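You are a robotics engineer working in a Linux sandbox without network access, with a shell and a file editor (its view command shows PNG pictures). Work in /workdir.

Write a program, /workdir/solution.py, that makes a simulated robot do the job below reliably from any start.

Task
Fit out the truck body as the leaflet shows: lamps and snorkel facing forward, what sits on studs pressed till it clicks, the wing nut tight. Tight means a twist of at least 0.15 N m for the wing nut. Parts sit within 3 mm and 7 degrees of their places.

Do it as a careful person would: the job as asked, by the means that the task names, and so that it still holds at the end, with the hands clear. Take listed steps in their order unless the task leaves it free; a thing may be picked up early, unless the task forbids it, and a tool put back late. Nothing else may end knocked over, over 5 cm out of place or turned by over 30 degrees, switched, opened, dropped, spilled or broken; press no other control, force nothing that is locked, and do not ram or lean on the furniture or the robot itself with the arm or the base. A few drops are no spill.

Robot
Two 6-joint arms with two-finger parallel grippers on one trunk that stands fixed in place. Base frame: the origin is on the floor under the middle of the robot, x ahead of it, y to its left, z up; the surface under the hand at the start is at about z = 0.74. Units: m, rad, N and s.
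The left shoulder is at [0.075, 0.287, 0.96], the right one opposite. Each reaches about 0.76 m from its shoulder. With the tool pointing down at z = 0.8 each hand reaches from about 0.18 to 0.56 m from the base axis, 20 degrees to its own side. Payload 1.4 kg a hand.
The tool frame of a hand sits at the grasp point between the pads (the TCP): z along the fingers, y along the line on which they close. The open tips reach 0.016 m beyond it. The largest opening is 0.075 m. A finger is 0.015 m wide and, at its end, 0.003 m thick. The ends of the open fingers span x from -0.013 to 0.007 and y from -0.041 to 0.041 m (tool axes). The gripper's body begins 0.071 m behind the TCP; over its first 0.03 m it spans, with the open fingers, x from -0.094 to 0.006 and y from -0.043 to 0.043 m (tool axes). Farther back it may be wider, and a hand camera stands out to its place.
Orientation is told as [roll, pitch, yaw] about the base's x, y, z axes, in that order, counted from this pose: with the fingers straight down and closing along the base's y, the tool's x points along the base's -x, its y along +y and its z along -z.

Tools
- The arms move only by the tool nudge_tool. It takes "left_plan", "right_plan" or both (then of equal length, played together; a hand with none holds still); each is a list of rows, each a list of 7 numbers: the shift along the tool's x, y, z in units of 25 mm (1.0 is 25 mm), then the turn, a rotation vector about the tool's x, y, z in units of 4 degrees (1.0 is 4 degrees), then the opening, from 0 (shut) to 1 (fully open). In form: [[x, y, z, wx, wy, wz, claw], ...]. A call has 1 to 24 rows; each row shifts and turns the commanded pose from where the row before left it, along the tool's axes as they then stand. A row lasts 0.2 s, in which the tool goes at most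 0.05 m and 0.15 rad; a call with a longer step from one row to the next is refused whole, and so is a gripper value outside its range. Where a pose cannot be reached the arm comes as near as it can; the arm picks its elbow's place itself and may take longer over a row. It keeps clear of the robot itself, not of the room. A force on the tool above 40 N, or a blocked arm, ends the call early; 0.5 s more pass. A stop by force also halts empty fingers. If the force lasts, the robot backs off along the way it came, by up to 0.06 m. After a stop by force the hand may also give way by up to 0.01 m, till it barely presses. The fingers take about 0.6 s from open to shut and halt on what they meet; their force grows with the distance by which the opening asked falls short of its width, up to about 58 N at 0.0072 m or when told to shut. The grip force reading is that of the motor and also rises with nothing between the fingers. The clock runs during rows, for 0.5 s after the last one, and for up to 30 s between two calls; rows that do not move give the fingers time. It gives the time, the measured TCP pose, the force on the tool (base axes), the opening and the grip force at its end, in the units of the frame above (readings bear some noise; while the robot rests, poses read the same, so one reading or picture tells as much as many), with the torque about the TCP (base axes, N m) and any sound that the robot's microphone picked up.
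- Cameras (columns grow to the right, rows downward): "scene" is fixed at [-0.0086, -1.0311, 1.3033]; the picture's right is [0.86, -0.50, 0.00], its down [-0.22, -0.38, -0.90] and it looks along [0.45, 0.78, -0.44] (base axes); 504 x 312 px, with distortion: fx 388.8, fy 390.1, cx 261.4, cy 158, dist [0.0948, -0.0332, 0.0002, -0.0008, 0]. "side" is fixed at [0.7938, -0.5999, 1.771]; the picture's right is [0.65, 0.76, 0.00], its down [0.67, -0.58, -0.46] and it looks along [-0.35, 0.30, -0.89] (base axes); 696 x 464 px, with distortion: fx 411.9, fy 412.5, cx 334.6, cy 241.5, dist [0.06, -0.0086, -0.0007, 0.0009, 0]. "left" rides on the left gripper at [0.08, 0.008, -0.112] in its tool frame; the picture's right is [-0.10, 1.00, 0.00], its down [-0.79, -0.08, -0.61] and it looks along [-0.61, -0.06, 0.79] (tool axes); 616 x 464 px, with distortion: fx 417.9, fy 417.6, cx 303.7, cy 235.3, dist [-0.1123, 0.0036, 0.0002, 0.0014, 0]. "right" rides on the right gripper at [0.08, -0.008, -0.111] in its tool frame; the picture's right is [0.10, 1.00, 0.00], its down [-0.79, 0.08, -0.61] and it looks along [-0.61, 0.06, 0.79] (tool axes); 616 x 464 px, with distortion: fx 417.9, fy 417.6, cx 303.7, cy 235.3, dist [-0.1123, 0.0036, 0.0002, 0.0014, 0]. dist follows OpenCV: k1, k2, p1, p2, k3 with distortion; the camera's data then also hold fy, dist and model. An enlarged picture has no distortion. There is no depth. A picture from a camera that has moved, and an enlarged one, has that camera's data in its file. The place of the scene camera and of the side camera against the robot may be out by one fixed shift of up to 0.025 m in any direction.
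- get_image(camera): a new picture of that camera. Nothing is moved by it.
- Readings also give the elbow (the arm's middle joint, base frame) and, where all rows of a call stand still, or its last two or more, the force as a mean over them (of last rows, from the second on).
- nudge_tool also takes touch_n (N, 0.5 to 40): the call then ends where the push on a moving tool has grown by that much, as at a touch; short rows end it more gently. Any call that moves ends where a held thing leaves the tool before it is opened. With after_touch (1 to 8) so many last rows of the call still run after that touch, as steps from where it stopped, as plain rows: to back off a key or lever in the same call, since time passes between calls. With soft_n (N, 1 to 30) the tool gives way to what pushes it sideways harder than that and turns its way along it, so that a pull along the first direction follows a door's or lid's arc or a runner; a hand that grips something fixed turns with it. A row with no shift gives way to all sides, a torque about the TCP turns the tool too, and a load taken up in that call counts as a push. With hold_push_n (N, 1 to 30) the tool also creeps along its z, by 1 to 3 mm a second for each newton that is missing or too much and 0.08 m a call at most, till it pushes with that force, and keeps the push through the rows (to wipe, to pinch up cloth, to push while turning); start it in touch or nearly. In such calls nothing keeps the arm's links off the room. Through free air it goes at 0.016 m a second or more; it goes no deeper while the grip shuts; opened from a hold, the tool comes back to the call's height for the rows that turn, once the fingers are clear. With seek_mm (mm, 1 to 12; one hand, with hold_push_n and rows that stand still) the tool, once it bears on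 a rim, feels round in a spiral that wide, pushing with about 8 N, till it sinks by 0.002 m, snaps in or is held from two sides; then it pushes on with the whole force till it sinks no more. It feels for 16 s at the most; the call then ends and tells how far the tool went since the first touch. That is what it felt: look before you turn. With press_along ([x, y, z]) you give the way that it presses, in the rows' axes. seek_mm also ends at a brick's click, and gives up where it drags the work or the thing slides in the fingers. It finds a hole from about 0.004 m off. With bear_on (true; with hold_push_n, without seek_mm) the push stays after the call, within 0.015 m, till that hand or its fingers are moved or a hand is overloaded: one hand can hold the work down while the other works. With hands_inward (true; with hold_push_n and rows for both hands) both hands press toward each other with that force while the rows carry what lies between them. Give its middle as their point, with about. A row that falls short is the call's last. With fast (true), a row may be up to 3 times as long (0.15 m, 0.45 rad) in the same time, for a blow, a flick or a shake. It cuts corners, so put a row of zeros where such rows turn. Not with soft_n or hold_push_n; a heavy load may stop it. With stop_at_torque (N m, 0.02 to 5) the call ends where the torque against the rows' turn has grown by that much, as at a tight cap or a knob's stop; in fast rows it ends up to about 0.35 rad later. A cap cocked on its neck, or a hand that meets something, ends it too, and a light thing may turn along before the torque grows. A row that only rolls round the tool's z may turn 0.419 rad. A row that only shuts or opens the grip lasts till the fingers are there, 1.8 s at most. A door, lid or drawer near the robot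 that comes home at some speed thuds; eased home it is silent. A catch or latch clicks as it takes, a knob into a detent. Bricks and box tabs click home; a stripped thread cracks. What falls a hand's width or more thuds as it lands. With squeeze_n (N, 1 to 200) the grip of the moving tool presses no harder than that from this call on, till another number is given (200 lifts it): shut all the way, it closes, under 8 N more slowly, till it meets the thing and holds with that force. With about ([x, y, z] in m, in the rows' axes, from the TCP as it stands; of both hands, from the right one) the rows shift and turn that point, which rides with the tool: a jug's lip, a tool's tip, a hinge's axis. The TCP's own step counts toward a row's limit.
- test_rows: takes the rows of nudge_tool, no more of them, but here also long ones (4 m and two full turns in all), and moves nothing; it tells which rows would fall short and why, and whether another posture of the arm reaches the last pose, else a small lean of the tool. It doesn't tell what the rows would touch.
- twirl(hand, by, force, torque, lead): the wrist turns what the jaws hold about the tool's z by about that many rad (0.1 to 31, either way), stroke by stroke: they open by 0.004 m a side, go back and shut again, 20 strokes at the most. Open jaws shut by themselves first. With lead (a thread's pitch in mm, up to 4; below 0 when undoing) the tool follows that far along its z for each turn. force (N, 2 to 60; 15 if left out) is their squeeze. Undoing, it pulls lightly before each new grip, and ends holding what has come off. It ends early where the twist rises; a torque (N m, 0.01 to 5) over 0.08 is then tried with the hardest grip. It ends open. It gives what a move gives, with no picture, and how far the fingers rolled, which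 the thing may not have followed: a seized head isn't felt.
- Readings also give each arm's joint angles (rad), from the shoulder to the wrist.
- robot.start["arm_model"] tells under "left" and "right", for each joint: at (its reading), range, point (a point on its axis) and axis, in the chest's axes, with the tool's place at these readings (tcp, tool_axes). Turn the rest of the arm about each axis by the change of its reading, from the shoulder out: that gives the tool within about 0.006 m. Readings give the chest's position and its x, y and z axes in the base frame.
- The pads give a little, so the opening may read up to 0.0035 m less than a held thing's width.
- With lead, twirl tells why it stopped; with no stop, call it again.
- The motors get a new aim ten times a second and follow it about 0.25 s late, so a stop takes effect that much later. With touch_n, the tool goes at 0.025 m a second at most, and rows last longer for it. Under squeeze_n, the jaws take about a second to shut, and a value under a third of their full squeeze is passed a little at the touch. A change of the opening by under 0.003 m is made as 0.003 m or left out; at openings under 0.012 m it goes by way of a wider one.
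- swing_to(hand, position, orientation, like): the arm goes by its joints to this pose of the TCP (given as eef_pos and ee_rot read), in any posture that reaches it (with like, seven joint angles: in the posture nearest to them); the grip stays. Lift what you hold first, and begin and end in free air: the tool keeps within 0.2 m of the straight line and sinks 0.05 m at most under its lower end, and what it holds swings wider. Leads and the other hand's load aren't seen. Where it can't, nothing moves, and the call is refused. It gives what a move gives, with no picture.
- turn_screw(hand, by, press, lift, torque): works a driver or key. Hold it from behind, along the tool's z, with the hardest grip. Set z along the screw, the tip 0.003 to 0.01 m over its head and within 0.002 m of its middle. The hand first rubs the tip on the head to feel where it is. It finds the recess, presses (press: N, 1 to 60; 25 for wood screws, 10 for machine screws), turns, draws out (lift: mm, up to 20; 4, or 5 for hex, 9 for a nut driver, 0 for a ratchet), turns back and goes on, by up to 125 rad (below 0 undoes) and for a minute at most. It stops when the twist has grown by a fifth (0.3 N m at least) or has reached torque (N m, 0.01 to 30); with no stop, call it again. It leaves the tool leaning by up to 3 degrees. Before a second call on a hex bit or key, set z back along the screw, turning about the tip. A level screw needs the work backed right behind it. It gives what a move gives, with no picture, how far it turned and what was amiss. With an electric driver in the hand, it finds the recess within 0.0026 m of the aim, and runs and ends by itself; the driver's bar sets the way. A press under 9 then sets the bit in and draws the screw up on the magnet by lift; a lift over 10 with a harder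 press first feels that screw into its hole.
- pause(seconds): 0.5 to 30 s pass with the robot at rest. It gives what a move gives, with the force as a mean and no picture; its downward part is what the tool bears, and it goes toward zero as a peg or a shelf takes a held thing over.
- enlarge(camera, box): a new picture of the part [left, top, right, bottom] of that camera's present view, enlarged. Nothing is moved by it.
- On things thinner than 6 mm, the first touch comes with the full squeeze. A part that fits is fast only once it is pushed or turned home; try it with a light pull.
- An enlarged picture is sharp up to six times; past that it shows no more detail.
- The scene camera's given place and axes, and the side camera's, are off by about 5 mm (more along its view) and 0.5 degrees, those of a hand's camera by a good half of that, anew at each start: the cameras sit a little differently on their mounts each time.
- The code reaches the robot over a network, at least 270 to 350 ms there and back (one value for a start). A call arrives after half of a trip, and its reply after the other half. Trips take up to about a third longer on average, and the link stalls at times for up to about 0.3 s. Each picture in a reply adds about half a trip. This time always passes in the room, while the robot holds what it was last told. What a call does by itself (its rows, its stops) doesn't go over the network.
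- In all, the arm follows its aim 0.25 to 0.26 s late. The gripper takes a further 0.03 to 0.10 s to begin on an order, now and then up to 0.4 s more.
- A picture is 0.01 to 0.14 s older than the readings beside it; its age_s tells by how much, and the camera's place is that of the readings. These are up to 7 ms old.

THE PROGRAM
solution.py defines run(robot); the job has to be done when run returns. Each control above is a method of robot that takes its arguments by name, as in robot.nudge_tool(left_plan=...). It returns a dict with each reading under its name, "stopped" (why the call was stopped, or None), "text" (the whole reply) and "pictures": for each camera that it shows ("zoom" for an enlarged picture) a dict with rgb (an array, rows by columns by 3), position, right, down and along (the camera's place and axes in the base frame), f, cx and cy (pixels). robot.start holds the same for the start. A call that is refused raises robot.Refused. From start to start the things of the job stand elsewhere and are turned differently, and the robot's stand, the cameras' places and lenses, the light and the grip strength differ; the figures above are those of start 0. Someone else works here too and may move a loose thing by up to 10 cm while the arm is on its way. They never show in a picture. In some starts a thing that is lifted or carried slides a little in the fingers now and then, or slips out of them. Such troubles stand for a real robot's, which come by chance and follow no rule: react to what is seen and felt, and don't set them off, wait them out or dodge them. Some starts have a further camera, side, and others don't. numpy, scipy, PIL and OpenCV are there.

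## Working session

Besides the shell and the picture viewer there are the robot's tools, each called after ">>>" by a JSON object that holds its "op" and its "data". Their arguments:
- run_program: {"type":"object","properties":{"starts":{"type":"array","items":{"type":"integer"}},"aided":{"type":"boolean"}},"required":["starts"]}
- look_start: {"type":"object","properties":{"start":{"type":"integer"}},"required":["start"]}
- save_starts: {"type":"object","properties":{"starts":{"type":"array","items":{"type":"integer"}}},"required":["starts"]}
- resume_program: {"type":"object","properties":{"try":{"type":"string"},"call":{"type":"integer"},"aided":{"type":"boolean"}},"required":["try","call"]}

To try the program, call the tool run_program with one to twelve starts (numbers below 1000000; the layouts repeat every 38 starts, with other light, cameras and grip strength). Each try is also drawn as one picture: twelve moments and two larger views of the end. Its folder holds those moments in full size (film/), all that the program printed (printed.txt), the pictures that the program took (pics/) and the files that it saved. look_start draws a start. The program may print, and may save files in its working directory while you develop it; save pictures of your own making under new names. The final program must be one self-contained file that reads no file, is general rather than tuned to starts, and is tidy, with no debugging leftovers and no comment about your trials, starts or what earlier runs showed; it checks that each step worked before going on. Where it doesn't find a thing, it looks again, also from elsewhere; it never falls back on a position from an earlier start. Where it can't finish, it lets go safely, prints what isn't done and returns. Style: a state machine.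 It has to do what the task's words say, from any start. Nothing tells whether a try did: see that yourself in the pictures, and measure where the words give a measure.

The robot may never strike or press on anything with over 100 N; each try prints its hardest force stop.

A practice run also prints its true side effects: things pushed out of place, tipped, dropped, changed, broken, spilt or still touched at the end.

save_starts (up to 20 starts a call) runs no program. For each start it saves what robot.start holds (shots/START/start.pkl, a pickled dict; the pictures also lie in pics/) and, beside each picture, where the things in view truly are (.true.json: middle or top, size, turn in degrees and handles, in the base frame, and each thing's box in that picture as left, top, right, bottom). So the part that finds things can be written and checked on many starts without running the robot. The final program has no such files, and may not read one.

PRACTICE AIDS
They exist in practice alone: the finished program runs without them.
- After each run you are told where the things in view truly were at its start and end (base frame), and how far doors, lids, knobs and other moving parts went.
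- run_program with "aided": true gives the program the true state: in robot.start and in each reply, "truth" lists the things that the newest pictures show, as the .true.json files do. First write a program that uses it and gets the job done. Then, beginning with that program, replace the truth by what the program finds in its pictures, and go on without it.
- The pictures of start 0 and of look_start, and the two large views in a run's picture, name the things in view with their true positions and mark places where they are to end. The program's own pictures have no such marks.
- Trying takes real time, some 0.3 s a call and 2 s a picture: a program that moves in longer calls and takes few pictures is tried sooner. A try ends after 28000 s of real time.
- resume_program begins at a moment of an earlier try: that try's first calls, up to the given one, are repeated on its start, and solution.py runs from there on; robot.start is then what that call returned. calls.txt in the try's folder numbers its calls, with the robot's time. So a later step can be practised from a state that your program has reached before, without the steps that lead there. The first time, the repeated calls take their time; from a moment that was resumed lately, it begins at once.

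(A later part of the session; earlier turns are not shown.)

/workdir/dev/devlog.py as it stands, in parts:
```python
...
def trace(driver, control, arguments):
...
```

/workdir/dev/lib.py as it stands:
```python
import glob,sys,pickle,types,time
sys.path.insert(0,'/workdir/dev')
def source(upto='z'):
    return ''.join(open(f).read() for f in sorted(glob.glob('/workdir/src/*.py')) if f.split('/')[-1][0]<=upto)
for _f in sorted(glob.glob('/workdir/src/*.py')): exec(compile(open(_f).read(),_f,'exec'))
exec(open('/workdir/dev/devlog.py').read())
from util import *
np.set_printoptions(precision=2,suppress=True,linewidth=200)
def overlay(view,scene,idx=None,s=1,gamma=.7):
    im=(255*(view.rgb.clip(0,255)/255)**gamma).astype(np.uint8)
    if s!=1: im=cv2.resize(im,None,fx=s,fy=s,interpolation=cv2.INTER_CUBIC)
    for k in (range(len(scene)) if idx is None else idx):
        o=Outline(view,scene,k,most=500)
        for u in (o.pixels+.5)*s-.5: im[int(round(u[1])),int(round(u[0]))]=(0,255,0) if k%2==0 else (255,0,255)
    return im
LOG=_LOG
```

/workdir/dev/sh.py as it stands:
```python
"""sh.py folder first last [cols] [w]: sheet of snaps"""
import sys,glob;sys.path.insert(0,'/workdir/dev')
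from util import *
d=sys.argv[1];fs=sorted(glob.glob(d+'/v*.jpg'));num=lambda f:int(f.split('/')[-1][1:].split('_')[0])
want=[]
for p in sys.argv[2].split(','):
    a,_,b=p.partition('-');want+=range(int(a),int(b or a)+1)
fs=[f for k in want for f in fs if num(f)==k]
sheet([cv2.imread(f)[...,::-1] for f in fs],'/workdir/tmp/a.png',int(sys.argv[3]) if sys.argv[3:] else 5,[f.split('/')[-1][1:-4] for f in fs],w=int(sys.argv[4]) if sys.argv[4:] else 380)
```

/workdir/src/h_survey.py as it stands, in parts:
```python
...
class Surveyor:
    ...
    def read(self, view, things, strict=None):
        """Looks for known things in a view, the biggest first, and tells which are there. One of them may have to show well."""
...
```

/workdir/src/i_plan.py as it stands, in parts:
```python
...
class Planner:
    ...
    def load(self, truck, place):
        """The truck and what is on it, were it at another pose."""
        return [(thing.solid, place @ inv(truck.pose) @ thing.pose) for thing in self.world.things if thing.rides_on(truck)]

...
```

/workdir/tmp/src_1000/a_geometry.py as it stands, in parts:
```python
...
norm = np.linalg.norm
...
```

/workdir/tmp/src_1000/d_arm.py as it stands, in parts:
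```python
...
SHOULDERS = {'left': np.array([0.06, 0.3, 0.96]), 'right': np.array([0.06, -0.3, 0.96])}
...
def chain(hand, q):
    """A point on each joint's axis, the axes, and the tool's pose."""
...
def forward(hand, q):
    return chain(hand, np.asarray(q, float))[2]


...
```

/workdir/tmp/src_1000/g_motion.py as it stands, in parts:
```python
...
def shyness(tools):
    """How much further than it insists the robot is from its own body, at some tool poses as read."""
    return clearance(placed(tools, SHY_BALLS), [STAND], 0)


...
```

```bash
cd /workdir; cat dev/top.py | head -30; python - <<'EOF'
import pickle
L=pickle.load(open('L.pkl','rb'))
for n,p in L[15]: print(n,p[:3,3].round(3),end='; ')
EOF
ls shots/15 shots/15/pics
```

```text
def top(worlds,extra=(),name='/workdir/tmp/a.png'):
    ims=[]
    for W in worlds:
        im=np.full((380,720,3),255,np.uint8);px=lambda p:np.int32(np.c_[(0.65-p[:,1])*500,(0.88-p[:,0])*500])
        axes,lo,hi=Planner(W).table();cv2.polylines(im,[px(carry(axes,np.array([(lo[0],lo[1],0),(hi[0],lo[1],0),(hi[0],hi[1],0),(lo[0],hi[1],0)])))],True,(200,200,200))
        for s in SHOULDERS.values(): cv2.circle(im,tuple(map(int,px(s[None])[0])),290,(220,220,255))
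        for n,sol,p in [(t.name,t.solid,t.pose) for t in W.things]+[('',*STAND)]+[('',*e) for e in extra]:
            for h in sol.hulls: cv2.polylines(im,[cv2.convexHull(px(carry(p,h.corners)))],True,(90,90,90))
            cv2.putText(im,n[:5],tuple(map(int,px(carry(p,sol.middle)[None])[0])),0,.4,(0,0,255))
        ims.append(im)
    if len(ims)%2: ims.append(ims[0]*0)
    cv2.imwrite(name,np.vstack([np.hstack(ims[i:i+2]) for i in range(0,len(ims),2)]))
truck [ 0.532 -0.03   0.74 ]; fuel can [0.219 0.44  0.74 ]; water can [0.209 0.151 0.74 ]; extinguisher [0.441 0.293 0.74 ]; tyre [0.443 0.4   0.74 ]; rack [ 0.641 -0.405  0.74 ]; lamp [ 0.33  -0.157  0.747]; lamp [ 0.295 -0.257  0.747]; lamp [ 0.327 -0.087  0.747]; lamp [ 0.217 -0.033  0.747]; board [0.315 0.022 0.752]; board [0.365 0.022 0.752]; case [0.245 0.065 0.74 ]; snorkel [ 0.241 -0.288  0.749]; winch [ 0.355 -0.23   0.751]; bull bar [ 0.358 -0.493  0.752]; pallet [0.34  0.022 0.74 ]; leaflet [ 0.69  -0.002  0.74 ]; cooler [0.33  0.238 0.74 ]; nut [0.244 0.355 0.748]; shots/15:
pics
start.pkl

shots/15/pics:
000_left.json
000_left.png
000_left.true.json
000_right.json
000_right.png
000_right.true.json
000_scene.json
000_scene.png
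000_scene.true.json
000_side.json
000_side.png
000_side.true.json
```

```bash
cd /workdir; cat > tmp/t7.py <<'EOF'
exec(open('/workdir/dev/lib.py').read())
import glob
run=sys.argv[1];T=pickle.load(open(f'/workdir/runs/{run}/trace.pkl','rb'))
for a in sys.argv[2:]:
    t0,t1=map(float,a.split('-'))
    for e in T:
        if t0<=e['t']<=t1:
            h=e['hand'];q,aim,_,F,w=e[h];o='left' if h=='right' else 'right'
            print(e['t'],e['control'][:5],h,'q',q,'aim-q',((aim-q)*1e3).round(),'F',F,'tcp',forward(h,q)[:3,3].round(3).tolist(),'shy',round(shyness(forward(h,aim)[None])[0]*1e3),'other',forward(o,e[o][0])[:3,3])
    print()
EOF
export OMP_NUM_THREADS=1; python tmp/t7.py 054_start15 2350-2372 4090-4109 4478-4486; rm -f tmp/a.png; python dev/sh.py runs/054_start15 354,356,357,381 4 450; ls runs/054_start15/film
```

```text
2350.5 nudge left q [-0.46  0.56  1.03  1.22  1.5  -0.38] aim-q [ 870.   79.  422. -320. -190. -870.] F [ 3.4 -2.2  0.1] tcp [0.455, 0.098, 0.997] shy 40 other [ 0.24 -0.52  1.09]
2356.2 nudge left q [ 0.38  0.29  1.06  1.46  1.31 -1.28] aim-q [  29.  345.  396. -558.   -3.   24.] F [-0.2 -1.   0.7] tcp [0.421, 0.445, 1.087] shy 40 other [ 0.24 -0.52  1.09]
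2359.6 nudge left q [ 0.4   0.64  1.45  0.92  1.31 -1.25] aim-q [  1.  -1.   6. -16.  -4.  -7.] F [1.  0.5 1.7] tcp [0.462, 0.475, 0.857] shy 40 other [ 0.24 -0.52  1.09]
2364.8 nudge left q [ 0.41  0.63  1.47  0.89  1.31 -1.25] aim-q [   1.   77.   38. -114.   -6.  -13.] F [-1.8 -0.2 17.9] tcp [0.462, 0.476, 0.854] shy 40 other [ 0.24 -0.52  1.09]
2368.9 nudge left q [ 0.41  0.63  1.48  0.89  1.31 -1.25] aim-q [   0.   75.   41. -116.   -6.  -14.] F [-1.1  0.2 18. ] tcp [0.462, 0.476, 0.854] shy 40 other [ 0.24 -0.52  1.09]
2371.3 nudge left q [ 0.4   0.64  1.46  0.91  1.31 -1.25] aim-q [  3.  82.  20. -93.  -8. -18.] F [-6.2 -3.5 15.1] tcp [0.462, 0.475, 0.854] shy 40 other [ 0.24 -0.52  1.09]

4090.3 nudge left q [-0.36  1.15  0.54  1.35  1.69  1.18] aim-q [  0.   8. -32.   8.   0.  -4.] F [-5.6  2.1 -2.6] tcp [0.553, 0.135, 0.853] shy 40 other [ 0.24 -0.52  1.09]
4092.1 nudge left q [-0.36  1.15  0.54  1.34  1.69  1.18] aim-q [ 1. -6. -4.  4.  2. -1.] F [ 3.1 -1.1  0.1] tcp [0.555, 0.135, 0.853] shy 40 other [ 0.24 -0.52  1.09]
4096.0 nudge left q [-0.36  1.17  0.52  1.35  1.69  1.18] aim-q [-0. 31. 22. -7.  5. -1.] F [ 7.  -3.8  8.7] tcp [0.555, 0.135, 0.851] shy 40 other [ 0.24 -0.52  1.09]
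4097.8 nudge left q [-0.36  1.15  0.54  1.34  1.69  1.18] aim-q [20. 52. -9. 24. -8. -0.] F [-6.1 -0.3  3.7] tcp [0.556, 0.137, 0.852] shy 40 other [ 0.24 -0.52  1.09]
4099.5 nudge left q [-0.37  1.17  0.52  1.35  1.68  1.18] aim-q [-21.  28.  27.   1.  32.  -0.] F [0.  1.9 5.5] tcp [0.555, 0.135, 0.851] shy 40 other [ 0.24 -0.52  1.09]
4101.2 nudge left q [-0.36  1.16  0.55  1.34  1.68  1.18] aim-q [ 16.  51. -12.  26.  -4.   2.] F [-8.8  0.9  2.9] tcp [0.555, 0.141, 0.85] shy 40 other [ 0.24 -0.52  1.09]
4102.7 nudge left q [-0.36  1.15  0.53  1.35  1.68  1.18] aim-q [ 2.  7. 14. -4.  0. -0.] F [-8.1  1.7 -0.9] tcp [0.558, 0.14, 0.859] shy 40 other [ 0.24 -0.52  1.09]
4104.3 nudge left q [-0.36  1.15  0.47  1.32  1.68  1.18] aim-q [ 0.  1. 26. 57. -4.  0.] F [-12.5   3.7  -2.6] tcp [0.575, 0.133, 0.873] shy 40 other [ 0.24 -0.52  1.09]
4108.8 nudge left q [-0.36  1.15  0.55  1.36  1.69  1.18] aim-q [ -3. -11.   6. -27.   0.   4.] F [ 2.2 -1.3 -0.4] tcp [0.55, 0.139, 0.853] shy 40 other [ 0.24 -0.52  1.09]

4481.4 nudge left q [-0.36  1.17  0.48  1.33  1.7   1.17] aim-q [ -0. -18.  55.   4.  -0.  -5.] F [-6.8  2.9 -1. ] tcp [0.568, 0.128, 0.861] shy 40 other [ 0.5  -0.12  1.03]
4485.2 nudge left q [-0.36  1.18  0.47  1.34  1.7   1.16] aim-q [ -0. -28.  56.  14.   2.  -3.] F [ 2.6 -2.3 -0.8] tcp [0.565, 0.127, 0.857] shy 40 other [ 0.5  -0.12  1.03]

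00_0s.png
01_112s.png
02_246s.png
03_627s.png
04_970s.png
05_1484s.png
06_2031s.png
07_2831s.png
08_3309s.png
09_4074s.png
10_4560s.png
11_5366s.png
```

View /workdir/tmp/a.png

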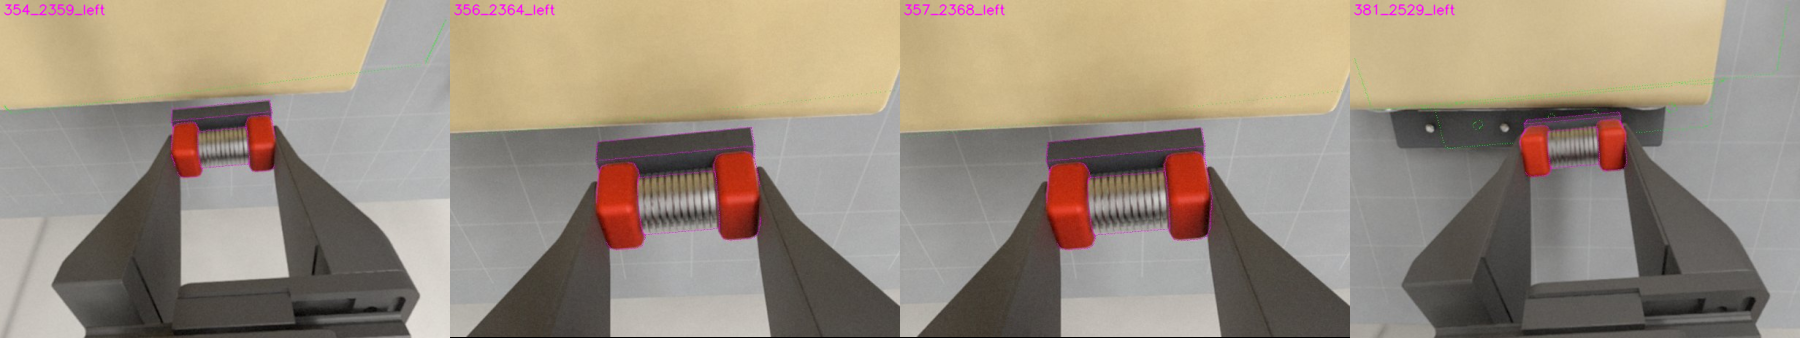

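```bash
cd /workdir; cat > dev/tt.py <<'EOF'
# tt.py RUN NAME: true pose of a thing over time (changes only)
import sys,glob,pickle,numpy as np
last=None
for f in sorted(glob.glob(f'/workdir/runs/{sys.argv[1]}/v*.pk'),key=lambda f:int(f.split('/v')[-1].split('_')[0])):
    d=pickle.load(open(f,'rb'));t=d['truth'] or [];t=t['things'] if isinstance(t,dict) else t
    now=sorted((tuple(e['centre']),e['yaw'],e['tilt']) for e in t if sys.argv[2] in e['name'] and 'centre' in e)
    if now and (last is None or len(now)!=len(last) or np.abs(np.array([n[0] for n in now])-[n[0] for n in last]).max()>.0015 or abs(now[0][1]-last[0][1])>1): print(f.split('/')[-1][:-3],now);last=now
EOF
python dev/tt.py 054_start15 truck | tail -22; python dev/tt.py 054_start15 snorkel | tail -5
```

```text
v099_554_right [((0.514, 0.048, 0.818), 98.0, 0)]
v100_557_right [((0.513, 0.062, 0.818), 98.0, 0)]
v101_560_right [((0.513, 0.073, 0.818), 97.0, 0)]
v102_564_right [((0.51, 0.087, 0.818), 97.0, 0)]
v103_567_right [((0.509, 0.096, 0.819), 96.0, 0)]
v104_570_right [((0.508, 0.111, 0.819), 96.0, 0)]
v105_573_right [((0.506, 0.125, 0.819), 96.0, 0)]
v106_577_right [((0.504, 0.142, 0.819), 96.0, 0)]
v107_580_right [((0.501, 0.154, 0.819), 96.0, 0)]
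v108_583_right [((0.498, 0.168, 0.819), 96.0, 1)]
v109_587_right [((0.495, 0.183, 0.819), 96.0, 0)]
v110_590_right [((0.493, 0.198, 0.819), 95.0, 0)]
v111_593_right [((0.491, 0.214, 0.819), 95.0, 0)]
v112_597_right [((0.489, 0.228, 0.819), 95.0, 0)]
v113_600_right [((0.484, 0.242, 0.818), 95.0, 0)]
v114_603_right [((0.485, 0.245, 0.818), 95.0, 0)]
v338_2246_left [((0.498, 0.251, 0.818), 91.0, 0)]
v644_4476_left [((0.5, 0.251, 0.818), 92.0, 0)]
v700_4878_left [((0.493, 0.248, 0.818), 90.0, 0)]
v701_4881_left [((0.485, 0.245, 0.818), 90.0, 0)]
v702_4884_left [((0.475, 0.242, 0.818), 90.0, 0)]
v703_4887_left [((0.473, 0.241, 0.818), 90.0, 0)]
v338_2246_left [((0.576, 0.349, 0.864), 90.0, 0)]
v700_4878_left [((0.572, 0.345, 0.864), 90.0, 0)]
v701_4881_left [((0.565, 0.342, 0.864), 89.0, 0)]
v702_4884_left [((0.555, 0.338, 0.864), 89.0, 0)]
v703_4887_left [((0.552, 0.338, 0.864), 90.0, 0)]
```

```bash
cd /workdir; L=runs/054_start15/log.txt; sed -n 1975,2006p $L | grep -vE " grid |case|identify" | cut -c1-170; export OMP_NUM_THREADS=1; python tmp/t7.py 054_start15 2228-2247; rm -f tmp/a.png; python dev/sh.py runs/054_start15 335,337,338,339 4 450
```

```text
2222.7    -> v335_2222_left.jpg
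2222.7   hover 8.62 [1.12 -2.94 46.16 -1.42 0.06 -0.25] [0.48 0.28 0.59 0.32 0.55 0.64]
2227.6    see left rack wide 0.78 93.83 3.12 [-1.54 -0.59 -0.30 0.02 -0.14 0.12]
2227.6    see left truck wide 0.85 25.44 1.43 [-0.68 -0.63 -0.66 -0.12 0.15 0.09]
2227.6    see left board wide 0.82 43.96 1.59 [-1.01 0.22 -0.34 -0.48 -0.01 -0.20]
2227.6    see left snorkel  0.82 25.36 2.30 [-0.30 0.19 0.34 0.53 -0.17 0.03]
2227.6    see left lamp wide 0.77 100.62 3.62 [-1.78 -0.44 0.20 -0.48 -0.51 -0.54]
2227.6    -> v336_2227_left.jpg
2227.6   hover 4.11 [1.83 2.77 9.39 1.03 -0.18 -0.06] [0.70 0.39 0.76 0.35 0.57 0.65]
2230.7     trim 4.11 [0 2 -5 -9 10 -2] [1 0 -10 -15 11 1]
2232.4     trim 2.75 [0 1 7 4 0 -1] [-0 -1 13 1 -0 -1]
2232.4   settled 2 0.40
2232.4    see left rack wide 0.81 77.68 0.49 [0.25 -0.19 -0.10 0.18 -0.26 0.13]
2232.4    see left truck  0.83 29.89 0.63 [-0.02 0.36 -0.27 0.02 0.06 0.02]
2232.4    see left board wide 0.81 39.59 1.73 [0.47 0.68 0.72 -0.30 0.43 -0.30]
2232.4    see left snorkel  0.82 23.96 0.13 [-0.09 -0.07 0.01 -0.02 0.05 -0.07]
2232.4    see left lamp wide 0.82 87.32 0.73 [-0.25 -0.06 0.55 -0.53 -0.25 -0.38]
2232.4    -> v337_2232_left.jpg
2232.4   hover 0.34 [0.21 -0.63 8.74 0.34 0.39 -0.00] [0.69 0.40 0.76 0.35 0.57 0.65]
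2236.1   landed [0.72 0.45 1.49 1.02 0.33 0.03] F [3.90 1.10 5.20]
2238.2   !! nudge_tool None ['heard: snap']
2238.2   press 21.80 F [-0.90 0 23.50] clicks 1
2241.3 ENTERED snorkel 0
2246.8    see left truck wide 0.31 61.40 8.00 [2.41 1.48 1.92 0.20 -0.31 -0.15]
2246.8    see left snorkel wide 0.31 154.73 9.13 [-0.32 4.12 0.06 2.06 -1.69 -1.32]
2246.8    -> v338_2246_left.jpg
2246.8    see left truck  0.23 97.32 12.19 [0.65 1.21 0.82 0.02 -0.10 -0.20]
2246.8    see left snorkel wide 0.28 154.93 4.42 [1.11 6.18 -0.10 2.56 -2.25 -2.09]
2246.8    -> v339_2246_left.jpg
2246.8 LEFT snorkel False True [0.32 0.12 1.62 0.83 0.50 -0.04] TRUE [25.0, -0.7, 0.7] c [0.576, 0.349, 0.864] yaw 90.0 tilt 0 z [0.828, 0.899]
2246.8 == keep 925 9  wall 1983 cpu 476 span [-0.20 -0.69 0.43 0.60]
2230.7 nudge left q [ 0.15  0.97  0.81  1.29  1.44 -1.52] aim-q [-1. -4. 10.  1. -0. -2.] F [5.1 0.6 0.9] tcp [0.563, 0.352, 0.874] shy 40 other [ 0.24 -0.52  1.09]
2232.4 nudge left q [ 0.15  0.97  0.82  1.29  1.44 -1.52] aim-q [ 0. -3. -0. -1.  1. -0.] F [ 2.6 -0.6  0.1] tcp [0.56, 0.352, 0.871] shy 40 other [ 0.24 -0.52  1.09]
2236.1 nudge left q [ 0.15  0.98  0.82  1.29  1.44 -1.52] aim-q [-0. 34. 12.  0. -5. -0.] F [3.9 1.1 5.2] tcp [0.559, 0.352, 0.863] shy 40 other [ 0.24 -0.52  1.09]
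2238.2 nudge left q [ 0.15  1.    0.82  1.28  1.43 -1.52] aim-q [  1. 137.  73. -13. -44.  -3.] F [-0.9  0.  23.5] tcp [0.558, 0.354, 0.855] shy 40 other [ 0.24 -0.52  1.09]
2240.0 nudge left q [ 0.15  0.99  0.82  1.29  1.44 -1.51] aim-q [-1. 22.  6. -2. -1. -2.] F [2.4 0.1 4.4] tcp [0.559, 0.353, 0.862] shy 40 other [ 0.24 -0.52  1.09]
2241.3 nudge left q [ 0.15  0.98  0.82  1.29  1.44 -1.51] aim-q [ 1. -3.  6. -5.  0. -0.] F [1.8 0.9 1.3] tcp [0.559, 0.353, 0.864] shy 40 other [ 0.24 -0.52  1.09]
2242.6 nudge left q [ 0.15  0.98  0.82  1.29  1.44 -1.52] aim-q [ 1. -4.  3. -3.  0.  1.] F [ 2.  -0.6  0.6] tcp [0.559, 0.352, 0.864] shy 40 other [ 0.24 -0.52  1.09]
2244.1 nudge left q [ 0.15  0.98  0.82  1.29  1.44 -1.51] aim-q [ 0. -4.  3. -3. -0. -0.] F [2.11 0.18 0.21] tcp [0.559, 0.353, 0.864] shy 40 other [ 0.24 -0.52  1.09]
2246.8 nudge left q [ 0.14  1.04  0.59  1.39  1.44 -1.52] aim-q [ -0. -25.  12.  86.  -0.  -8.] F [ 7.7  0.6 -0.7] tcp [0.581, 0.351, 0.897] shy 40 other [ 0.24 -0.52  1.09]
```

View /workdir/tmp/a.png

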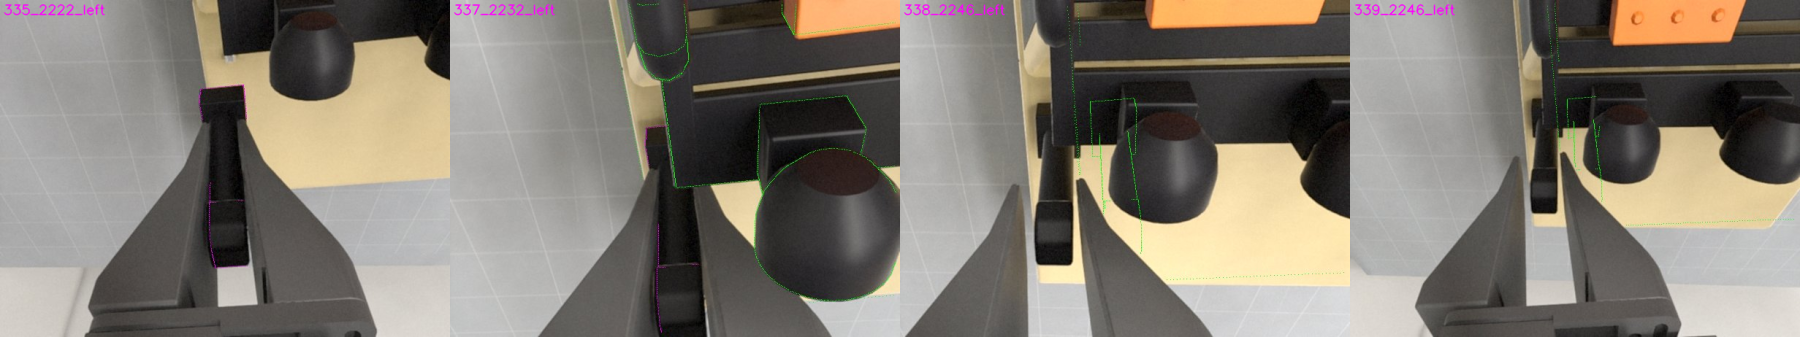

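```bash
cd /workdir; sed -n 1,95p src/d_arm.py; python - <<'EOF'
import pickle,glob,numpy as np
s=pickle.load(open('shots/0/start.pkl','rb'));print([j['range'] for j in s['arm_model']['left']['joints']] if 'joints' in s['arm_model']['left'] else s['arm_model']['left'])
Q=[];A=[]
for f in glob.glob('runs/054*/trace.pkl'):
    for e in pickle.load(open(f,'rb')):
        Q.append(e[e['hand']][0]);A.append(e[e['hand']][1])
Q=np.array(Q);A=np.array(A);print(Q.min(0).round(3),Q.max(0).round(3))
k=np.argsort(-Q[:,3])[:12];print(np.c_[Q[k],(A-Q)[k]*1e3].round(2))
EOF
```

```text
# ---------------------------------------------------------------- the arms (all functions take stacks of postures or poses)

HANDS = ('left', 'right')
SHOULDERS = {'left': np.array([0.06, 0.3, 0.96]), 'right': np.array([0.06, -0.3, 0.96])}
OFFSET, UPPER_ARM, FOREARM, BEND, WRIST = 0.02, 0.264, 0.25224, 0.2402, 0.074
TOOL = np.array([0.0442, 0, 0.166])
DOWN = np.diag([-1.0, 1, -1])
LOWEST = np.array([-1.9, -1.536, 0.5, -1.536, 0.035, -2.059])
HIGHEST = np.array([1.9, 2.059, 3.054, 1.536, 3.107, 2.059])
STIFFNESS = np.array([80.0, 80, 80, 10, 10, 10])
LONGEST_LEAD = 0.097  # an arm that trails its command by more counts as blocked
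OPEN = 0.075


def turns(axis, angles):
    matrices = np.zeros(np.shape(angles) + (3, 3))
    a, b = (axis + 1) % 3, (axis + 2) % 3
    matrices[..., axis, axis] = 1
    matrices[..., a, a] = matrices[..., b, b] = np.cos(angles)
    matrices[..., b, a], matrices[..., a, b] = np.sin(angles), -np.sin(angles)
    return matrices


def poses(rotations, positions):
    matrices = np.zeros(np.broadcast_shapes(np.shape(rotations)[:-2], np.shape(positions)[:-1]) + (4, 4))
    matrices[..., :3, :3], matrices[..., :3, 3], matrices[..., 3, 3] = rotations, positions, 1
    return matrices


def chain(hand, q):
    """A point on each joint's axis, the axes, and the tool's pose."""
    base = turns(2, q[..., 0])
    links = [base @ turns(1, angle) for angle in (q[..., 1], q[..., 1] + q[..., 2] - BEND, q[..., 1:4].sum(-1))]
    points = [SHOULDERS[hand] + OFFSET * base[..., 0]]
    for link, length in zip(links, (UPPER_ARM, FOREARM, WRIST)):
        points.append(points[-1] + length * link[..., 2])
    tool = links[2] @ turns(0, q[..., 4] - np.pi / 2) @ turns(2, q[..., 5])
    points = [points[0] - OFFSET * base[..., 0]] + points + points[-1:]
    axes = [base[..., 2], base[..., 1], base[..., 1], base[..., 1], links[2][..., 0], tool[..., 2]]
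    return np.stack(points, -2), np.stack(axes, -2), poses(tool, points[-1] + tool @ TOOL)


def forward(hand, q):
    return chain(hand, np.asarray(q, float))[2]


def jacobian(hand, q):
    """The tool's step in its own axes for a turn of each joint."""
    points, axes, tool = chain(hand, q)
    return np.hstack([np.cross(axes, tool[:3, 3] - points) @ tool[:3, :3], axes @ tool[:3, :3]]).T


def backward(hand, tool):
    """The posture for a tool pose, and how far its joints are from their limits (below 0: out of reach)."""
    wrist = tool[..., :3, 3] - tool[..., :3, :3] @ TOOL - SHOULDERS[hand]
    swivel = np.arctan2(wrist[..., 1], wrist[..., 0])
    local = turns(2, -swivel) @ tool[..., :3, :3]
    sway = np.arccos(local[..., 1, 2].clip(-1, 1))
    pitch = (np.arctan2(local[..., 0, 2], local[..., 2, 2]) + 1) % (2 * np.pi) - 1
    roll = np.arctan2(local[..., 1, 0], local[..., 1, 1])
    out = np.hypot(wrist[..., 0], wrist[..., 1]) - OFFSET - WRIST * np.sin(pitch)
    up = wrist[..., 2] - WRIST * np.cos(pitch)
    cosine = (out ** 2 + up ** 2 - UPPER_ARM ** 2 - FOREARM ** 2) / (2 * UPPER_ARM * FOREARM)
    elbow = np.arccos(cosine.clip(-1, 1))
    lean = np.arctan2(out, up) - np.arctan2(FOREARM * np.sin(elbow), UPPER_ARM + FOREARM * np.cos(elbow))
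    q = np.stack([swivel, lean, elbow + BEND, pitch - lean - elbow - BEND, sway, roll], -1)
    return q, slack(q)


def slack(q):
    return np.minimum(q - LOWEST, HIGHEST - q).min(-1)


def read_pose(reply, hand):
    return pose(Rotation.from_euler('xyz', reply[hand + '_ee_rot']).as_matrix() @ DOWN, reply[hand + '_eef_pos'])


def read_posture(reply, hand):
    """The joints' coarse readings (the left arm counts three the other way round), refined by the pose that is read."""
    q = np.delete(reply[hand + '_joint angles'], 2)
    q = q if hand == 'right' else q * (-1, 1, 1, 1, -1, -1) + (0, 0, 0, 0, np.pi, 0)
    weights = np.repeat((7, 1), 3)
    slopes, miss = weights[:, None] * jacobian(hand, q), weights * step_of(inv(forward(hand, q)) @ read_pose(reply, hand))
    return q + np.linalg.solve(slopes.T @ slopes + np.eye(6), slopes.T @ miss)


# ---------------------------------------------------------------- keeping clear

def finger_rib(z):
    """How far back the finger on the tool's +y side reaches at a height, and how thick it is in front and there (mm)."""
    return [np.interp(z, (-60, 16), ends) for ends in ((-94, -6.2), (26, 2.9), (18, 2.4))]


{'at': [0.73269, 0.21625, 0.0, 1.49243, 1.42419, 1.58441, 0.71873], 'range': [[-2.58309, 3.01942], [-1.53589, 2.05949], [0.0, 0.0], [0.03491, 3.05433], [-1.53589, 1.53589], [0.03491, 3.10669], [-2.05949, 2.05949]], 'point': [[0.06, 0.3, -0.0409], [0.0749, 0.2866, 0.0], [0.0749, 0.2866, 0.0], [0.117, 0.2487, 0.2578], [0.3035, 0.0809, 0.2836], [0.3333, 0.054, 0.2099], [0.3045, 0.0806, 0.1743]], 'axis': [[0.0, 0.0, -1.0], [0.6689, 0.7433, 0.0], [0.0, 0.0, 0.0], [0.6689, 0.7433, 0.0], [0.6689, 0.7433, 0.0], [0.7433, -0.6689, 0.0087], [-0.0156, -0.0043, 0.9999]], 'slides': [False, False, False, False, False, False, False],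 'tcp': [0.2626, 0.0818, 0.0426], 'tool_axes': [[-0.9998, 0.0141, -0.0155], [0.014, 0.9999, 0.0045], [0.0156, 0.0043, -0.9999]]}
[-1.525 -0.813  0.45  -0.908  0.304 -2.005] [1.401 1.427 2.781 1.524 2.496 1.953]
[[ 2.20000e-01  7.50000e-01  9.30000e-01  1.52000e+00  1.43000e+00
   1.79000e+00  4.23000e+00 -8.70000e-01 -1.23900e+01  2.99000e+00
   8.10000e-01  6.38000e+00]
 [ 2.20000e-01  7.50000e-01  9.30000e-01  1.52000e+00  1.43000e+00
   1.79000e+00  4.76000e+00 -6.30000e-01 -1.38000e+01  3.15000e+00
   8.10000e-01  6.69000e+00]
 [-2.30000e-01  6.30000e-01  1.56000e+00  1.52000e+00  8.10000e-01
   1.27000e+00 -5.06000e+00  2.48000e+00 -9.33000e+00  1.04000e+01
   5.00000e-02 -1.07900e+01]
 [-3.90000e-01  5.90000e-01  1.61000e+00  1.52000e+00  8.90000e-01
   1.14000e+00 -6.77000e+00  7.33000e+00 -2.97300e+01  2.30800e+01
  -3.30000e-01 -9.30000e+00]
 [-1.90000e-01  5.20000e-01  9.00000e-01  1.51000e+00  1.68000e+00
   1.14000e+00  7.74950e+02  1.33430e+02  7.29630e+02 -6.13890e+02
  -1.07940e+02 -2.61917e+03]
 [-3.90000e-01  5.90000e-01  1.61000e+00  1.51000e+00  8.90000e-01
   1.15000e+00 -5.96000e+00  6.82000e+00 -3.19900e+01  2.99900e+01
   1.48000e+00 -1.24900e+01]
 [ 3.50000e-01  3.90000e-01  1.15000e+00  1.51000e+00  1.60000e+00
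  -8.20000e-01  2.29510e+02  2.60520e+02  4.79340e+02 -6.08670e+02
  -2.38100e+01 -6.61230e+02]
 [-8.20000e-01  3.00000e-01  9.90000e-01  1.50000e+00  1.69000e+00
   1.37000e+00  1.20696e+03  5.25850e+02 -5.52500e+01 -3.14550e+02
  -7.72100e+01 -1.01764e+03]
 [ 4.10000e-01  5.60000e-01  9.80000e-01  1.50000e+00  1.61000e+00
  -1.50000e+00  4.18390e+02  5.78160e+02 -2.31850e+02 -2.20680e+02
  -2.56900e+01  4.85760e+02]
 [ 6.50000e-01  5.70000e-01  5.60000e-01  1.50000e+00  1.28000e+00
  -1.10000e-01 -1.67408e+03  4.68050e+02  4.30710e+02 -3.47810e+02
   3.17880e+02  1.93321e+03]
 [ 2.50000e-01  2.80000e-01  8.30000e-01  1.50000e+00  1.59000e+00
   2.60000e-01  1.34700e+02  5.45290e+02  9.92500e+01 -3.06990e+02
   2.01000e+01  9.64700e+01]
 [ 3.30000e-01  3.90000e-01  1.06000e+00  1.50000e+00  1.64000e+00
  -1.00000e-01 -3.04000e+01  3.16140e+02 -5.26500e+01 -5.08500e+01
  -7.51800e+01  2.01200e+03]]
```

```bash
cd /workdir; export OMP_NUM_THREADS=1; python tmp/t7.py 054_start15 2246-2275 | head -6; cat > tmp/t8.py <<'EOF'
exec(open('/workdir/dev/lib.py').read())
import glob
for f in sorted(glob.glob('/workdir/runs/054*/trace.pkl')):
    T=pickle.load(open(f,'rb'));n=0
    for k,e in enumerate(T[:-1]):
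        h=e['hand'];q,aim,_,F,w=e[h];d=(aim-q)*1e3
        if np.abs(d).max()<250 and (abs(d[3])>45 or abs(d[2])>45) and d[1]<12:
            print(f.split('/')[3][9:],e['t'],h[0],'q',q,'d',d.round(),'F',F,'from',T[k-1][h][0][1:4])
EOF
python tmp/t8.py | cut -c1-200 | head -40
```

```text
2246.8 nudge left q [ 0.14  1.04  0.59  1.39  1.44 -1.52] aim-q [ -0. -25.  12.  86.  -0.  -8.] F [ 7.7  0.6 -0.7] tcp [0.581, 0.351, 0.897] shy 40 other [ 0.24 -0.52  1.09]
2253.1 nudge right q [-0.89 -0.2   1.59  1.2   1.57  0.01] aim-q [-9. -7.  9. -2. -4. -6.] F [-0.09  0.19  0.11] tcp [0.24, -0.522, 1.092] shy 40 other [0.58 0.35 0.9 ]
2259.1 nudge right q [0.36 0.11 2.55 0.02 1.92 0.72] aim-q [ 37.   1.  41. -45.  14.  26.] F [ 0.4 -1.6  2.9] tcp [0.344, -0.225, 0.804] shy 3 other [0.58 0.35 0.9 ]
2261.1 nudge right q [ 0.39  0.11  2.59 -0.02  1.93  0.74] aim-q [ 3. -5.  5. -2.  0.  6.] F [-1.   0.2 -0.5] tcp [0.336, -0.219, 0.797] shy 3 other [0.58 0.35 0.9 ]
2265.2 nudge right q [ 0.35  0.22  2.58 -0.13  1.92  0.71] aim-q [ 9.  2.  6. -8.  3.  5.] F [-0.2 -0.6  0.4] tcp [0.35, -0.226, 0.779] shy 10 other [0.58 0.35 0.9 ]
2267.7 nudge right q [ 0.34  0.23  2.58 -0.13  1.91  0.72] aim-q [ 6. -3.  4. -3. -0.  9.] F [-2.  -0.4  0.1] tcp [0.349, -0.225, 0.776] shy 10 other [0.58 0.35 0.9 ]
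15 320.2 l q [ 0.87 -0.05  1.53  1.28  1.51  1.38] d [ 61. -50.  56. -10.  -2. -31.] F [3.4 2.6 4.1] from [0.76 0.58 1.36]
15 540.7 r q [ 0.3   0.63  1.59  0.83  1.14 -1.34] d [  45.    9.  -13.  -58. -170.  -44.] F [-5.5 -7.5 -0.3] from [0.62 1.6  0.85]
15 544.0 r q [ 0.32  0.62  1.59  0.82  1.14 -1.32] d [  52.  -35.   25.  -73. -164.  -27.] F [ 6.6 -7.8  2. ] from [0.63 1.59 0.83]
15 547.2 r q [ 0.35  0.62  1.6   0.79  1.13 -1.27] d [  50.  -33.   16.  -66. -154.  -31.] F [ 6.7 -5.4  0.1] from [0.62 1.59 0.82]
15 557.2 r q [ 0.46  0.65  1.55  0.76  1.11 -1.16] d [  37.    9.  -29.  -86. -124.  -19.] F [-6.9 -8.7 -2.3] from [0.64 1.58 0.77]
15 560.7 r q [ 0.49  0.66  1.54  0.75  1.11 -1.13] d [  39.    7.  -30.  -90. -115.  -11.] F [-7.5 -9.2 -0.5] from [0.65 1.55 0.76]
15 564.1 r q [ 0.51  0.67  1.53  0.73  1.11 -1.09] d [  40.    7.  -34.  -58. -107.  -12.] F [-8.6 -9.  -0.9] from [0.66 1.54 0.75]
15 567.4 r q [ 0.54  0.68  1.51  0.73  1.11 -1.04] d [  40.    7.  -28.  -74. -101.  -21.] F [-6.6 -9.5 -1.9] from [0.67 1.53 0.73]
15 570.5 r q [ 0.57  0.69  1.48  0.73  1.11 -1.01] d [ 39.   6. -32. -72. -96. -30.] F [-7.5 -9.4 -1.2] from [0.68 1.51 0.73]
15 573.7 r q [ 0.6   0.71  1.45  0.72  1.11 -0.98] d [ 41.   8. -37. -70. -90. -34.] F [-7.1 -9.7 -1.8] from [0.69 1.48 0.73]
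15 577.2 r q [ 0.63  0.73  1.41  0.72  1.12 -0.94] d [ 39.   5. -34. -69. -86. -40.] F [ -7.5 -11.4  -1.4] from [0.71 1.45 0.72]
15 580.5 r q [ 0.65  0.75  1.39  0.72  1.12 -0.92] d [ 40.   4. -34. -70. -80. -32.] F [-5.6 -8.8 -1.9] from [0.73 1.41 0.72]
15 583.8 r q [ 0.68  0.77  1.35  0.73  1.12 -0.89] d [ 41.   6. -37. -73. -74. -30.] F [ -7.7 -11.3  -2.5] from [0.75 1.39 0.72]
15 587.1 r q [ 0.71  0.8   1.3   0.73  1.13 -0.86] d [ 41.   5. -38. -75. -72. -30.] F [ -7.5 -10.5  -2.2] from [0.77 1.35 0.73]
15 590.4 r q [ 0.74  0.83  1.25  0.74  1.14 -0.82] d [ 39.   7. -42. -74. -74. -35.] F [ -7.6 -12.5  -2.2] from [0.8  1.3  0.73]
15 593.8 r q [ 0.76  0.86  1.18  0.75  1.15 -0.8 ] d [ 39.   3. -34. -80. -73. -32.] F [ -6.8 -12.8  -2. ] from [0.83 1.25 0.74]
15 597.1 r q [ 0.79  0.9   1.12  0.77  1.16 -0.77] d [ 39.   3. -33. -82. -72. -29.] F [ -7.4 -12.9  -2.4] from [0.86 1.18 0.75]
15 603.7 r q [ 0.81  0.94  1.05  0.78  1.17 -0.73] d [ 21.   2. -33. -86. -72. -34.] F [-4.6 -7.1 -0.1] from [0.92 1.08 0.77]
15 607.0 r q [ 0.81  0.93  1.06  0.78  1.17 -0.73] d [ 20. -52.   7. -84. -71. -34.] F [8.3 5.5 0.3] from [0.94 1.05 0.78]
15 1499.7 l q [ 0.16  0.73  0.88  1.46  1.68 -1.49] d [  2. -13.  27.  52.   1.   2.] F [-3.8 -0.6 -3.3] from [0.68 1.12 1.34]
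15 1557.1 l q [ 0.16  0.73  0.88  1.47  1.68 -1.49] d [  1. -14.  31.  51.  -0.   2.] F [ 1.59 -0.05 -0.08] from [0.73 0.88 1.46]
15 1780.2 l q [-0.06  0.84  0.74  1.43  1.55 -1.74] d [ -2.   3. -16.  96.  -3.  -0.] F [-7.2 -1.  -5.6] from [0.81 0.9  1.39]
15 1783.3 l q [-0.06  0.85  0.73  1.43  1.54 -1.74] d [ -2.   0.  -7. 102.  -2.   0.] F [1.29 0.08 0.36] from [0.84 0.74 1.43]
15 1792.3 l q [-0.6   0.33  2.37  0.3   1.8  -1.63] d [ -5. -53. -18. 137.  37.  -3.] F [2.8 0.2 6.7] from [0.18 2.02 0.81]
15 1796.5 l q [-0.61  0.37  2.36  0.24  1.88 -1.65] d [-19. -23.  11.  94. -46. -10.] F [ 1.6  4.2 17.5] from [0.33 2.37 0.3 ]
15 2246.8 l q [ 0.14  1.04  0.59  1.39  1.44 -1.52] d [ -0. -25.  12.  86.  -0.  -8.] F [ 7.7  0.6 -0.7] from [0.98 0.82 1.29]
15 2259.1 r q [0.36 0.11 2.55 0.02 1.92 0.72] d [ 37.   1.  41. -45.  14.  26.] F [ 0.4 -1.6  2.9] from [-0.2   1.59  1.2 ]
15 2305.8 l q [ 0.14  1.03  0.6   1.39  1.44 -1.52] d [ -0. -11.   2.  90.  -0.  -7.] F [-3.27 -0.31 -2.85] from [1.03 0.59 1.39]
15 3082.3 r q [-0.16  0.34  2.22  0.61  1.72 -0.84] d [-170.  -48.   44. -121. -129. -108.] F [ 4.6  0.9 -1.6] from [0.61 1.89 0.61]
15 3107.6 r q [ 0.03  0.1   2.63 -0.21  2.1   0.61] d [  2.  -9. 149. -79.  27. 210.] F [ 2.3  1.5 -1.7] from [0.29 2.27 0.51]
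15 3167.1 r q [-0.8  -0.12  1.63  1.13  1.48  0.15] d [ -95.  -83.  -31.   61.   82. -151.] F [-0.6  0.3 -2.3] from [0.66 2.1  0.52]
15 3868.9 r q [ 0.44  1.13  0.58  0.93  0.76 -0.88] d [  4. -38.  54. -37.  -7.   2.] F [2.7 0.9 0.3] from [0.54 1.2  0.54]
15 3889.3 r q [ 0.45  1.19  0.61  0.82  0.76 -0.88] d [ 19.   7.  94. -22.   5.   5.] F [ 0.2 -2.9  6.2] from [1.15 0.68 0.8 ]
15 3890.6 r q [ 0.45  1.19  0.57  0.85  0.76 -0.88] d [  4. -19.  48. -36.  -5.   3.] F [-2.2 -0.7  0.7] from [1.19 0.61 0.82]
15 3892.5 r q [ 0.44  1.25  0.47  0.92  0.75 -0.88] d [  4. -65.  69. -48.  -4.   3.] F [ 8.9  4.9 -0.5] from [1.19 0.57 0.85]
15 3935.3 r q [ 0.45  1.13  0.63  0.82  0.76 -0.87] d [  5. -18.  76. -39.  -5.   4.] F [2.7 0.1 1.7] from [1.13 0.72 0.77]
15 3958.5 r q [ 0.44  1.15  0.71  0.79  0.76 -0.88] d [ 4.  9. 48. 10. 17.  7.] F [-8.2 -2.5  0.8] from [1.11 0.73 0.79]
15 4104.3 l q [-0.36  1.15  0.47  1.32  1.68  1.18] d [ 0.  1. 26. 57. -4.  0.] F [-12.5   3.7  -2.6] from [1.15 0.53 1.35]
15 4158.8 l q [-0.71  0.    1.7   1.31  1.55 -0.27] d [-67. -14. -95.  81.  20. 218.] F [ 1.2 -0.1 -2.6] from [0.2  2.29 0.62]
15 4476.9 l q [-0.36  1.19  0.45  1.3   1.7   1.15] d [ -2. -32.  62.  50.  -0.  15.] F [-10.    3.4  -2.7] from [1.14 0.54 1.35]Exception ignored on flushing sys.stdout:
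BrokenPipeError: [Errno 32] Broken pipe
```

```bash
cd /workdir; export OMP_NUM_THREADS=1; cat > tmp/t8.py <<'EOF'
exec(open('/workdir/dev/lib.py').read())
import glob
import matplotlib;matplotlib.use('Agg');import matplotlib.pyplot as plt
R=[]
for f in sorted(glob.glob('/workdir/runs/05*/trace.pkl')+glob.glob('/workdir/runs/04*/trace.pkl')):
    T=pickle.load(open(f,'rb'));n=0
    for k,e in enumerate(T[:-1]):
        h=e['hand'];q,aim,_,F,w=e[h];d=(aim-q)*1e3
        if np.abs(d).max()<200 and np.abs(d[[0,4,5]]).max()<25 and d[1]<15 and aim[3]>1.0 :
            R.append([*aim,*d,h=='left'])
            if d[3]>35: print(f.split('/')[3],e['t'],h[0],'aim',aim,'d',d.round(),'tcp',forward(h,aim)[:3,3],'wrist dist',norm(chain(h,aim)[0][4]-SHOULDERS[h]).round(3))
R=np.array(R)
plt.figure(figsize=(9,6));plt.scatter(R[:,2],R[:,3],c=R[:,9].clip(-10,70),cmap='jet',s=14);plt.colorbar();plt.xlabel('aim J3');plt.ylabel('aim J4');plt.savefig('/workdir/tmp/a.png')
EOF
rm -f tmp/a.png; python tmp/t8.py | cut -c1-200 | tail -30
```

```text
Traceback (most recent call last):
  File "/workdir/tmp/t8.py", line 3, in <module>
    import matplotlib;matplotlib.use('Agg');import matplotlib.pyplot as plt
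    ^^^^^^^^^^^^^^^^^
ModuleNotFoundError: No module named 'matplotlib'
```

```bash
cd /workdir; export OMP_NUM_THREADS=1; sed -i '/matplotlib/d; /^plt/d' tmp/t8.py; cat >> tmp/t8.py <<'EOF'
im=np.full((700,900,3),255,np.uint8)
for r in R[np.argsort(R[:,9])]:
    c=cv2.applyColorMap(np.uint8([[np.clip((r[9]+10)/80,0,1)*255]]),cv2.COLORMAP_JET)[0,0].tolist()
    cv2.circle(im,(int((r[2]-.4)*500),int((1.6-r[3])*1100)),3,c,-1)
for x in np.arange(.4,2.2,.2): cv2.putText(im,f'{x:.1f}',(int((x-.4)*500),695),0,.4,(0,0,0))
for y in np.arange(1,1.6,.1): cv2.putText(im,f'{y:.1f}',(0,int((1.6-y)*1100)),0,.4,(0,0,0))
cv2.imwrite('/workdir/tmp/a.png',im)
EOF
python tmp/t8.py | cut -c1-200 | tail -30
```

```text
045_start13 513.0 r aim [0.25 0.77 0.76 1.5  1.51 1.73] d [  2. -12.   1.  55.   2.   0.] tcp [ 0.51 -0.13  0.98] wrist dist 0.491
045_start13 514.2 r aim [0.25 0.77 0.76 1.5  1.51 1.73] d [  5.  -8. -10.  60.   1.   2.] tcp [ 0.51 -0.13  0.98] wrist dist 0.491
045_start13 534.8 r aim [0.24 0.83 0.68 1.54 1.49 1.72] d [  1.  13. -22. 115.   2.   1.] tcp [ 0.52 -0.13  0.98] wrist dist 0.496
045_start13 537.3 r aim [0.24 0.83 0.68 1.54 1.49 1.72] d [  3.  10.  -5. 112.   1.   2.] tcp [ 0.52 -0.13  0.98] wrist dist 0.496
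046_start7 1243.5 r aim [0.1  0.86 0.91 1.11 1.54 0.15] d [ -7. -16. -56.  39.  11.  -5.] tcp [ 0.55 -0.24  0.9 ] wrist dist 0.504
046_start7 1247.8 r aim [0.11 0.88 0.86 1.16 1.53 0.15] d [ -0. -24. -51.  44.  -3.  -5.] tcp [ 0.55 -0.23  0.91] wrist dist 0.506
054_start15 1499.7 l aim [ 0.16  0.71  0.91  1.52  1.68 -1.48] d [  2. -13.  27.  52.   1.   2.] tcp [0.5  0.31 0.97] wrist dist 0.473
054_start15 1557.1 l aim [ 0.16  0.71  0.91  1.52  1.68 -1.48] d [  1. -14.  31.  51.  -0.   2.] tcp [0.5  0.31 0.97] wrist dist 0.473
054_start15 1780.2 l aim [-0.07  0.85  0.72  1.53  1.54 -1.74] d [ -2.   3. -16.  96.  -3.  -0.] tcp [0.54 0.23 0.96] wrist dist 0.493
054_start15 1783.3 l aim [-0.07  0.85  0.72  1.53  1.54 -1.74] d [ -2.   0.  -7. 102.  -2.   0.] tcp [0.54 0.23 0.96] wrist dist 0.493
054_start15 2246.8 l aim [ 0.14  1.02  0.6   1.48  1.44 -1.52] d [ -0. -25.  12.  86.  -0.  -8.] tcp [0.56 0.35 0.9 ] wrist dist 0.509
054_start15 2305.8 l aim [ 0.14  1.02  0.6   1.48  1.44 -1.52] d [ -0. -11.   2.  90.  -0.  -7.] tcp [0.56 0.35 0.9 ] wrist dist 0.509
054_start15 3403.3 l aim [0.41 0.82 1.12 1.   1.68 0.36] d [-1. -1. -4. 38. -6. -5.] tcp [0.49 0.48 0.86] wrist dist 0.483
054_start15 4104.3 l aim [-0.36  1.15  0.5   1.37  1.68  1.18] d [ 0.  1. 26. 57. -4.  0.] tcp [0.56 0.14 0.86] wrist dist 0.524
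054_start15 4476.9 l aim [-0.36  1.16  0.51  1.35  1.7   1.17] d [ -2. -32.  62.  50.  -0.  15.] tcp [0.56 0.13 0.86] wrist dist 0.525
054_start15 4495.2 l aim [-0.37  1.16  0.52  1.37  1.7   1.18] d [-2. -5. 44. 45.  1. -4.] tcp [0.55 0.13 0.86] wrist dist 0.523
054_start15 4690.1 l aim [-0.36  1.14  0.5   1.41  1.68  1.17] d [  2. -24.  35.  66.   3.   2.] tcp [0.55 0.14 0.87] wrist dist 0.521
054_start15 4961.6 l aim [-0.44  1.11  0.52  1.45  1.58  1.12] d [ -1. -13.   1.  88.  -4.  -0.] tcp [0.53 0.12 0.88] wrist dist 0.517
054_start15 4964.6 l aim [-0.44  1.11  0.52  1.45  1.58  1.12] d [ -1. -25.  -1.  73.  -3.  -1.] tcp [0.53 0.12 0.88] wrist dist 0.517
054_start30 1783.9 r aim [-0.59  1.16  1.02  1.02  2.38 -1.49] d [  2. -10. -38.  35.  -2.   5.] tcp [ 0.38 -0.69  0.82] wrist dist 0.497
054_start30 2517.6 r aim [0.98 1.08 0.87 1.01 1.59 0.13] d [-10.   9. -63.  36.  -4.  -6.] tcp [0.34 0.12 0.81] wrist dist 0.517
```

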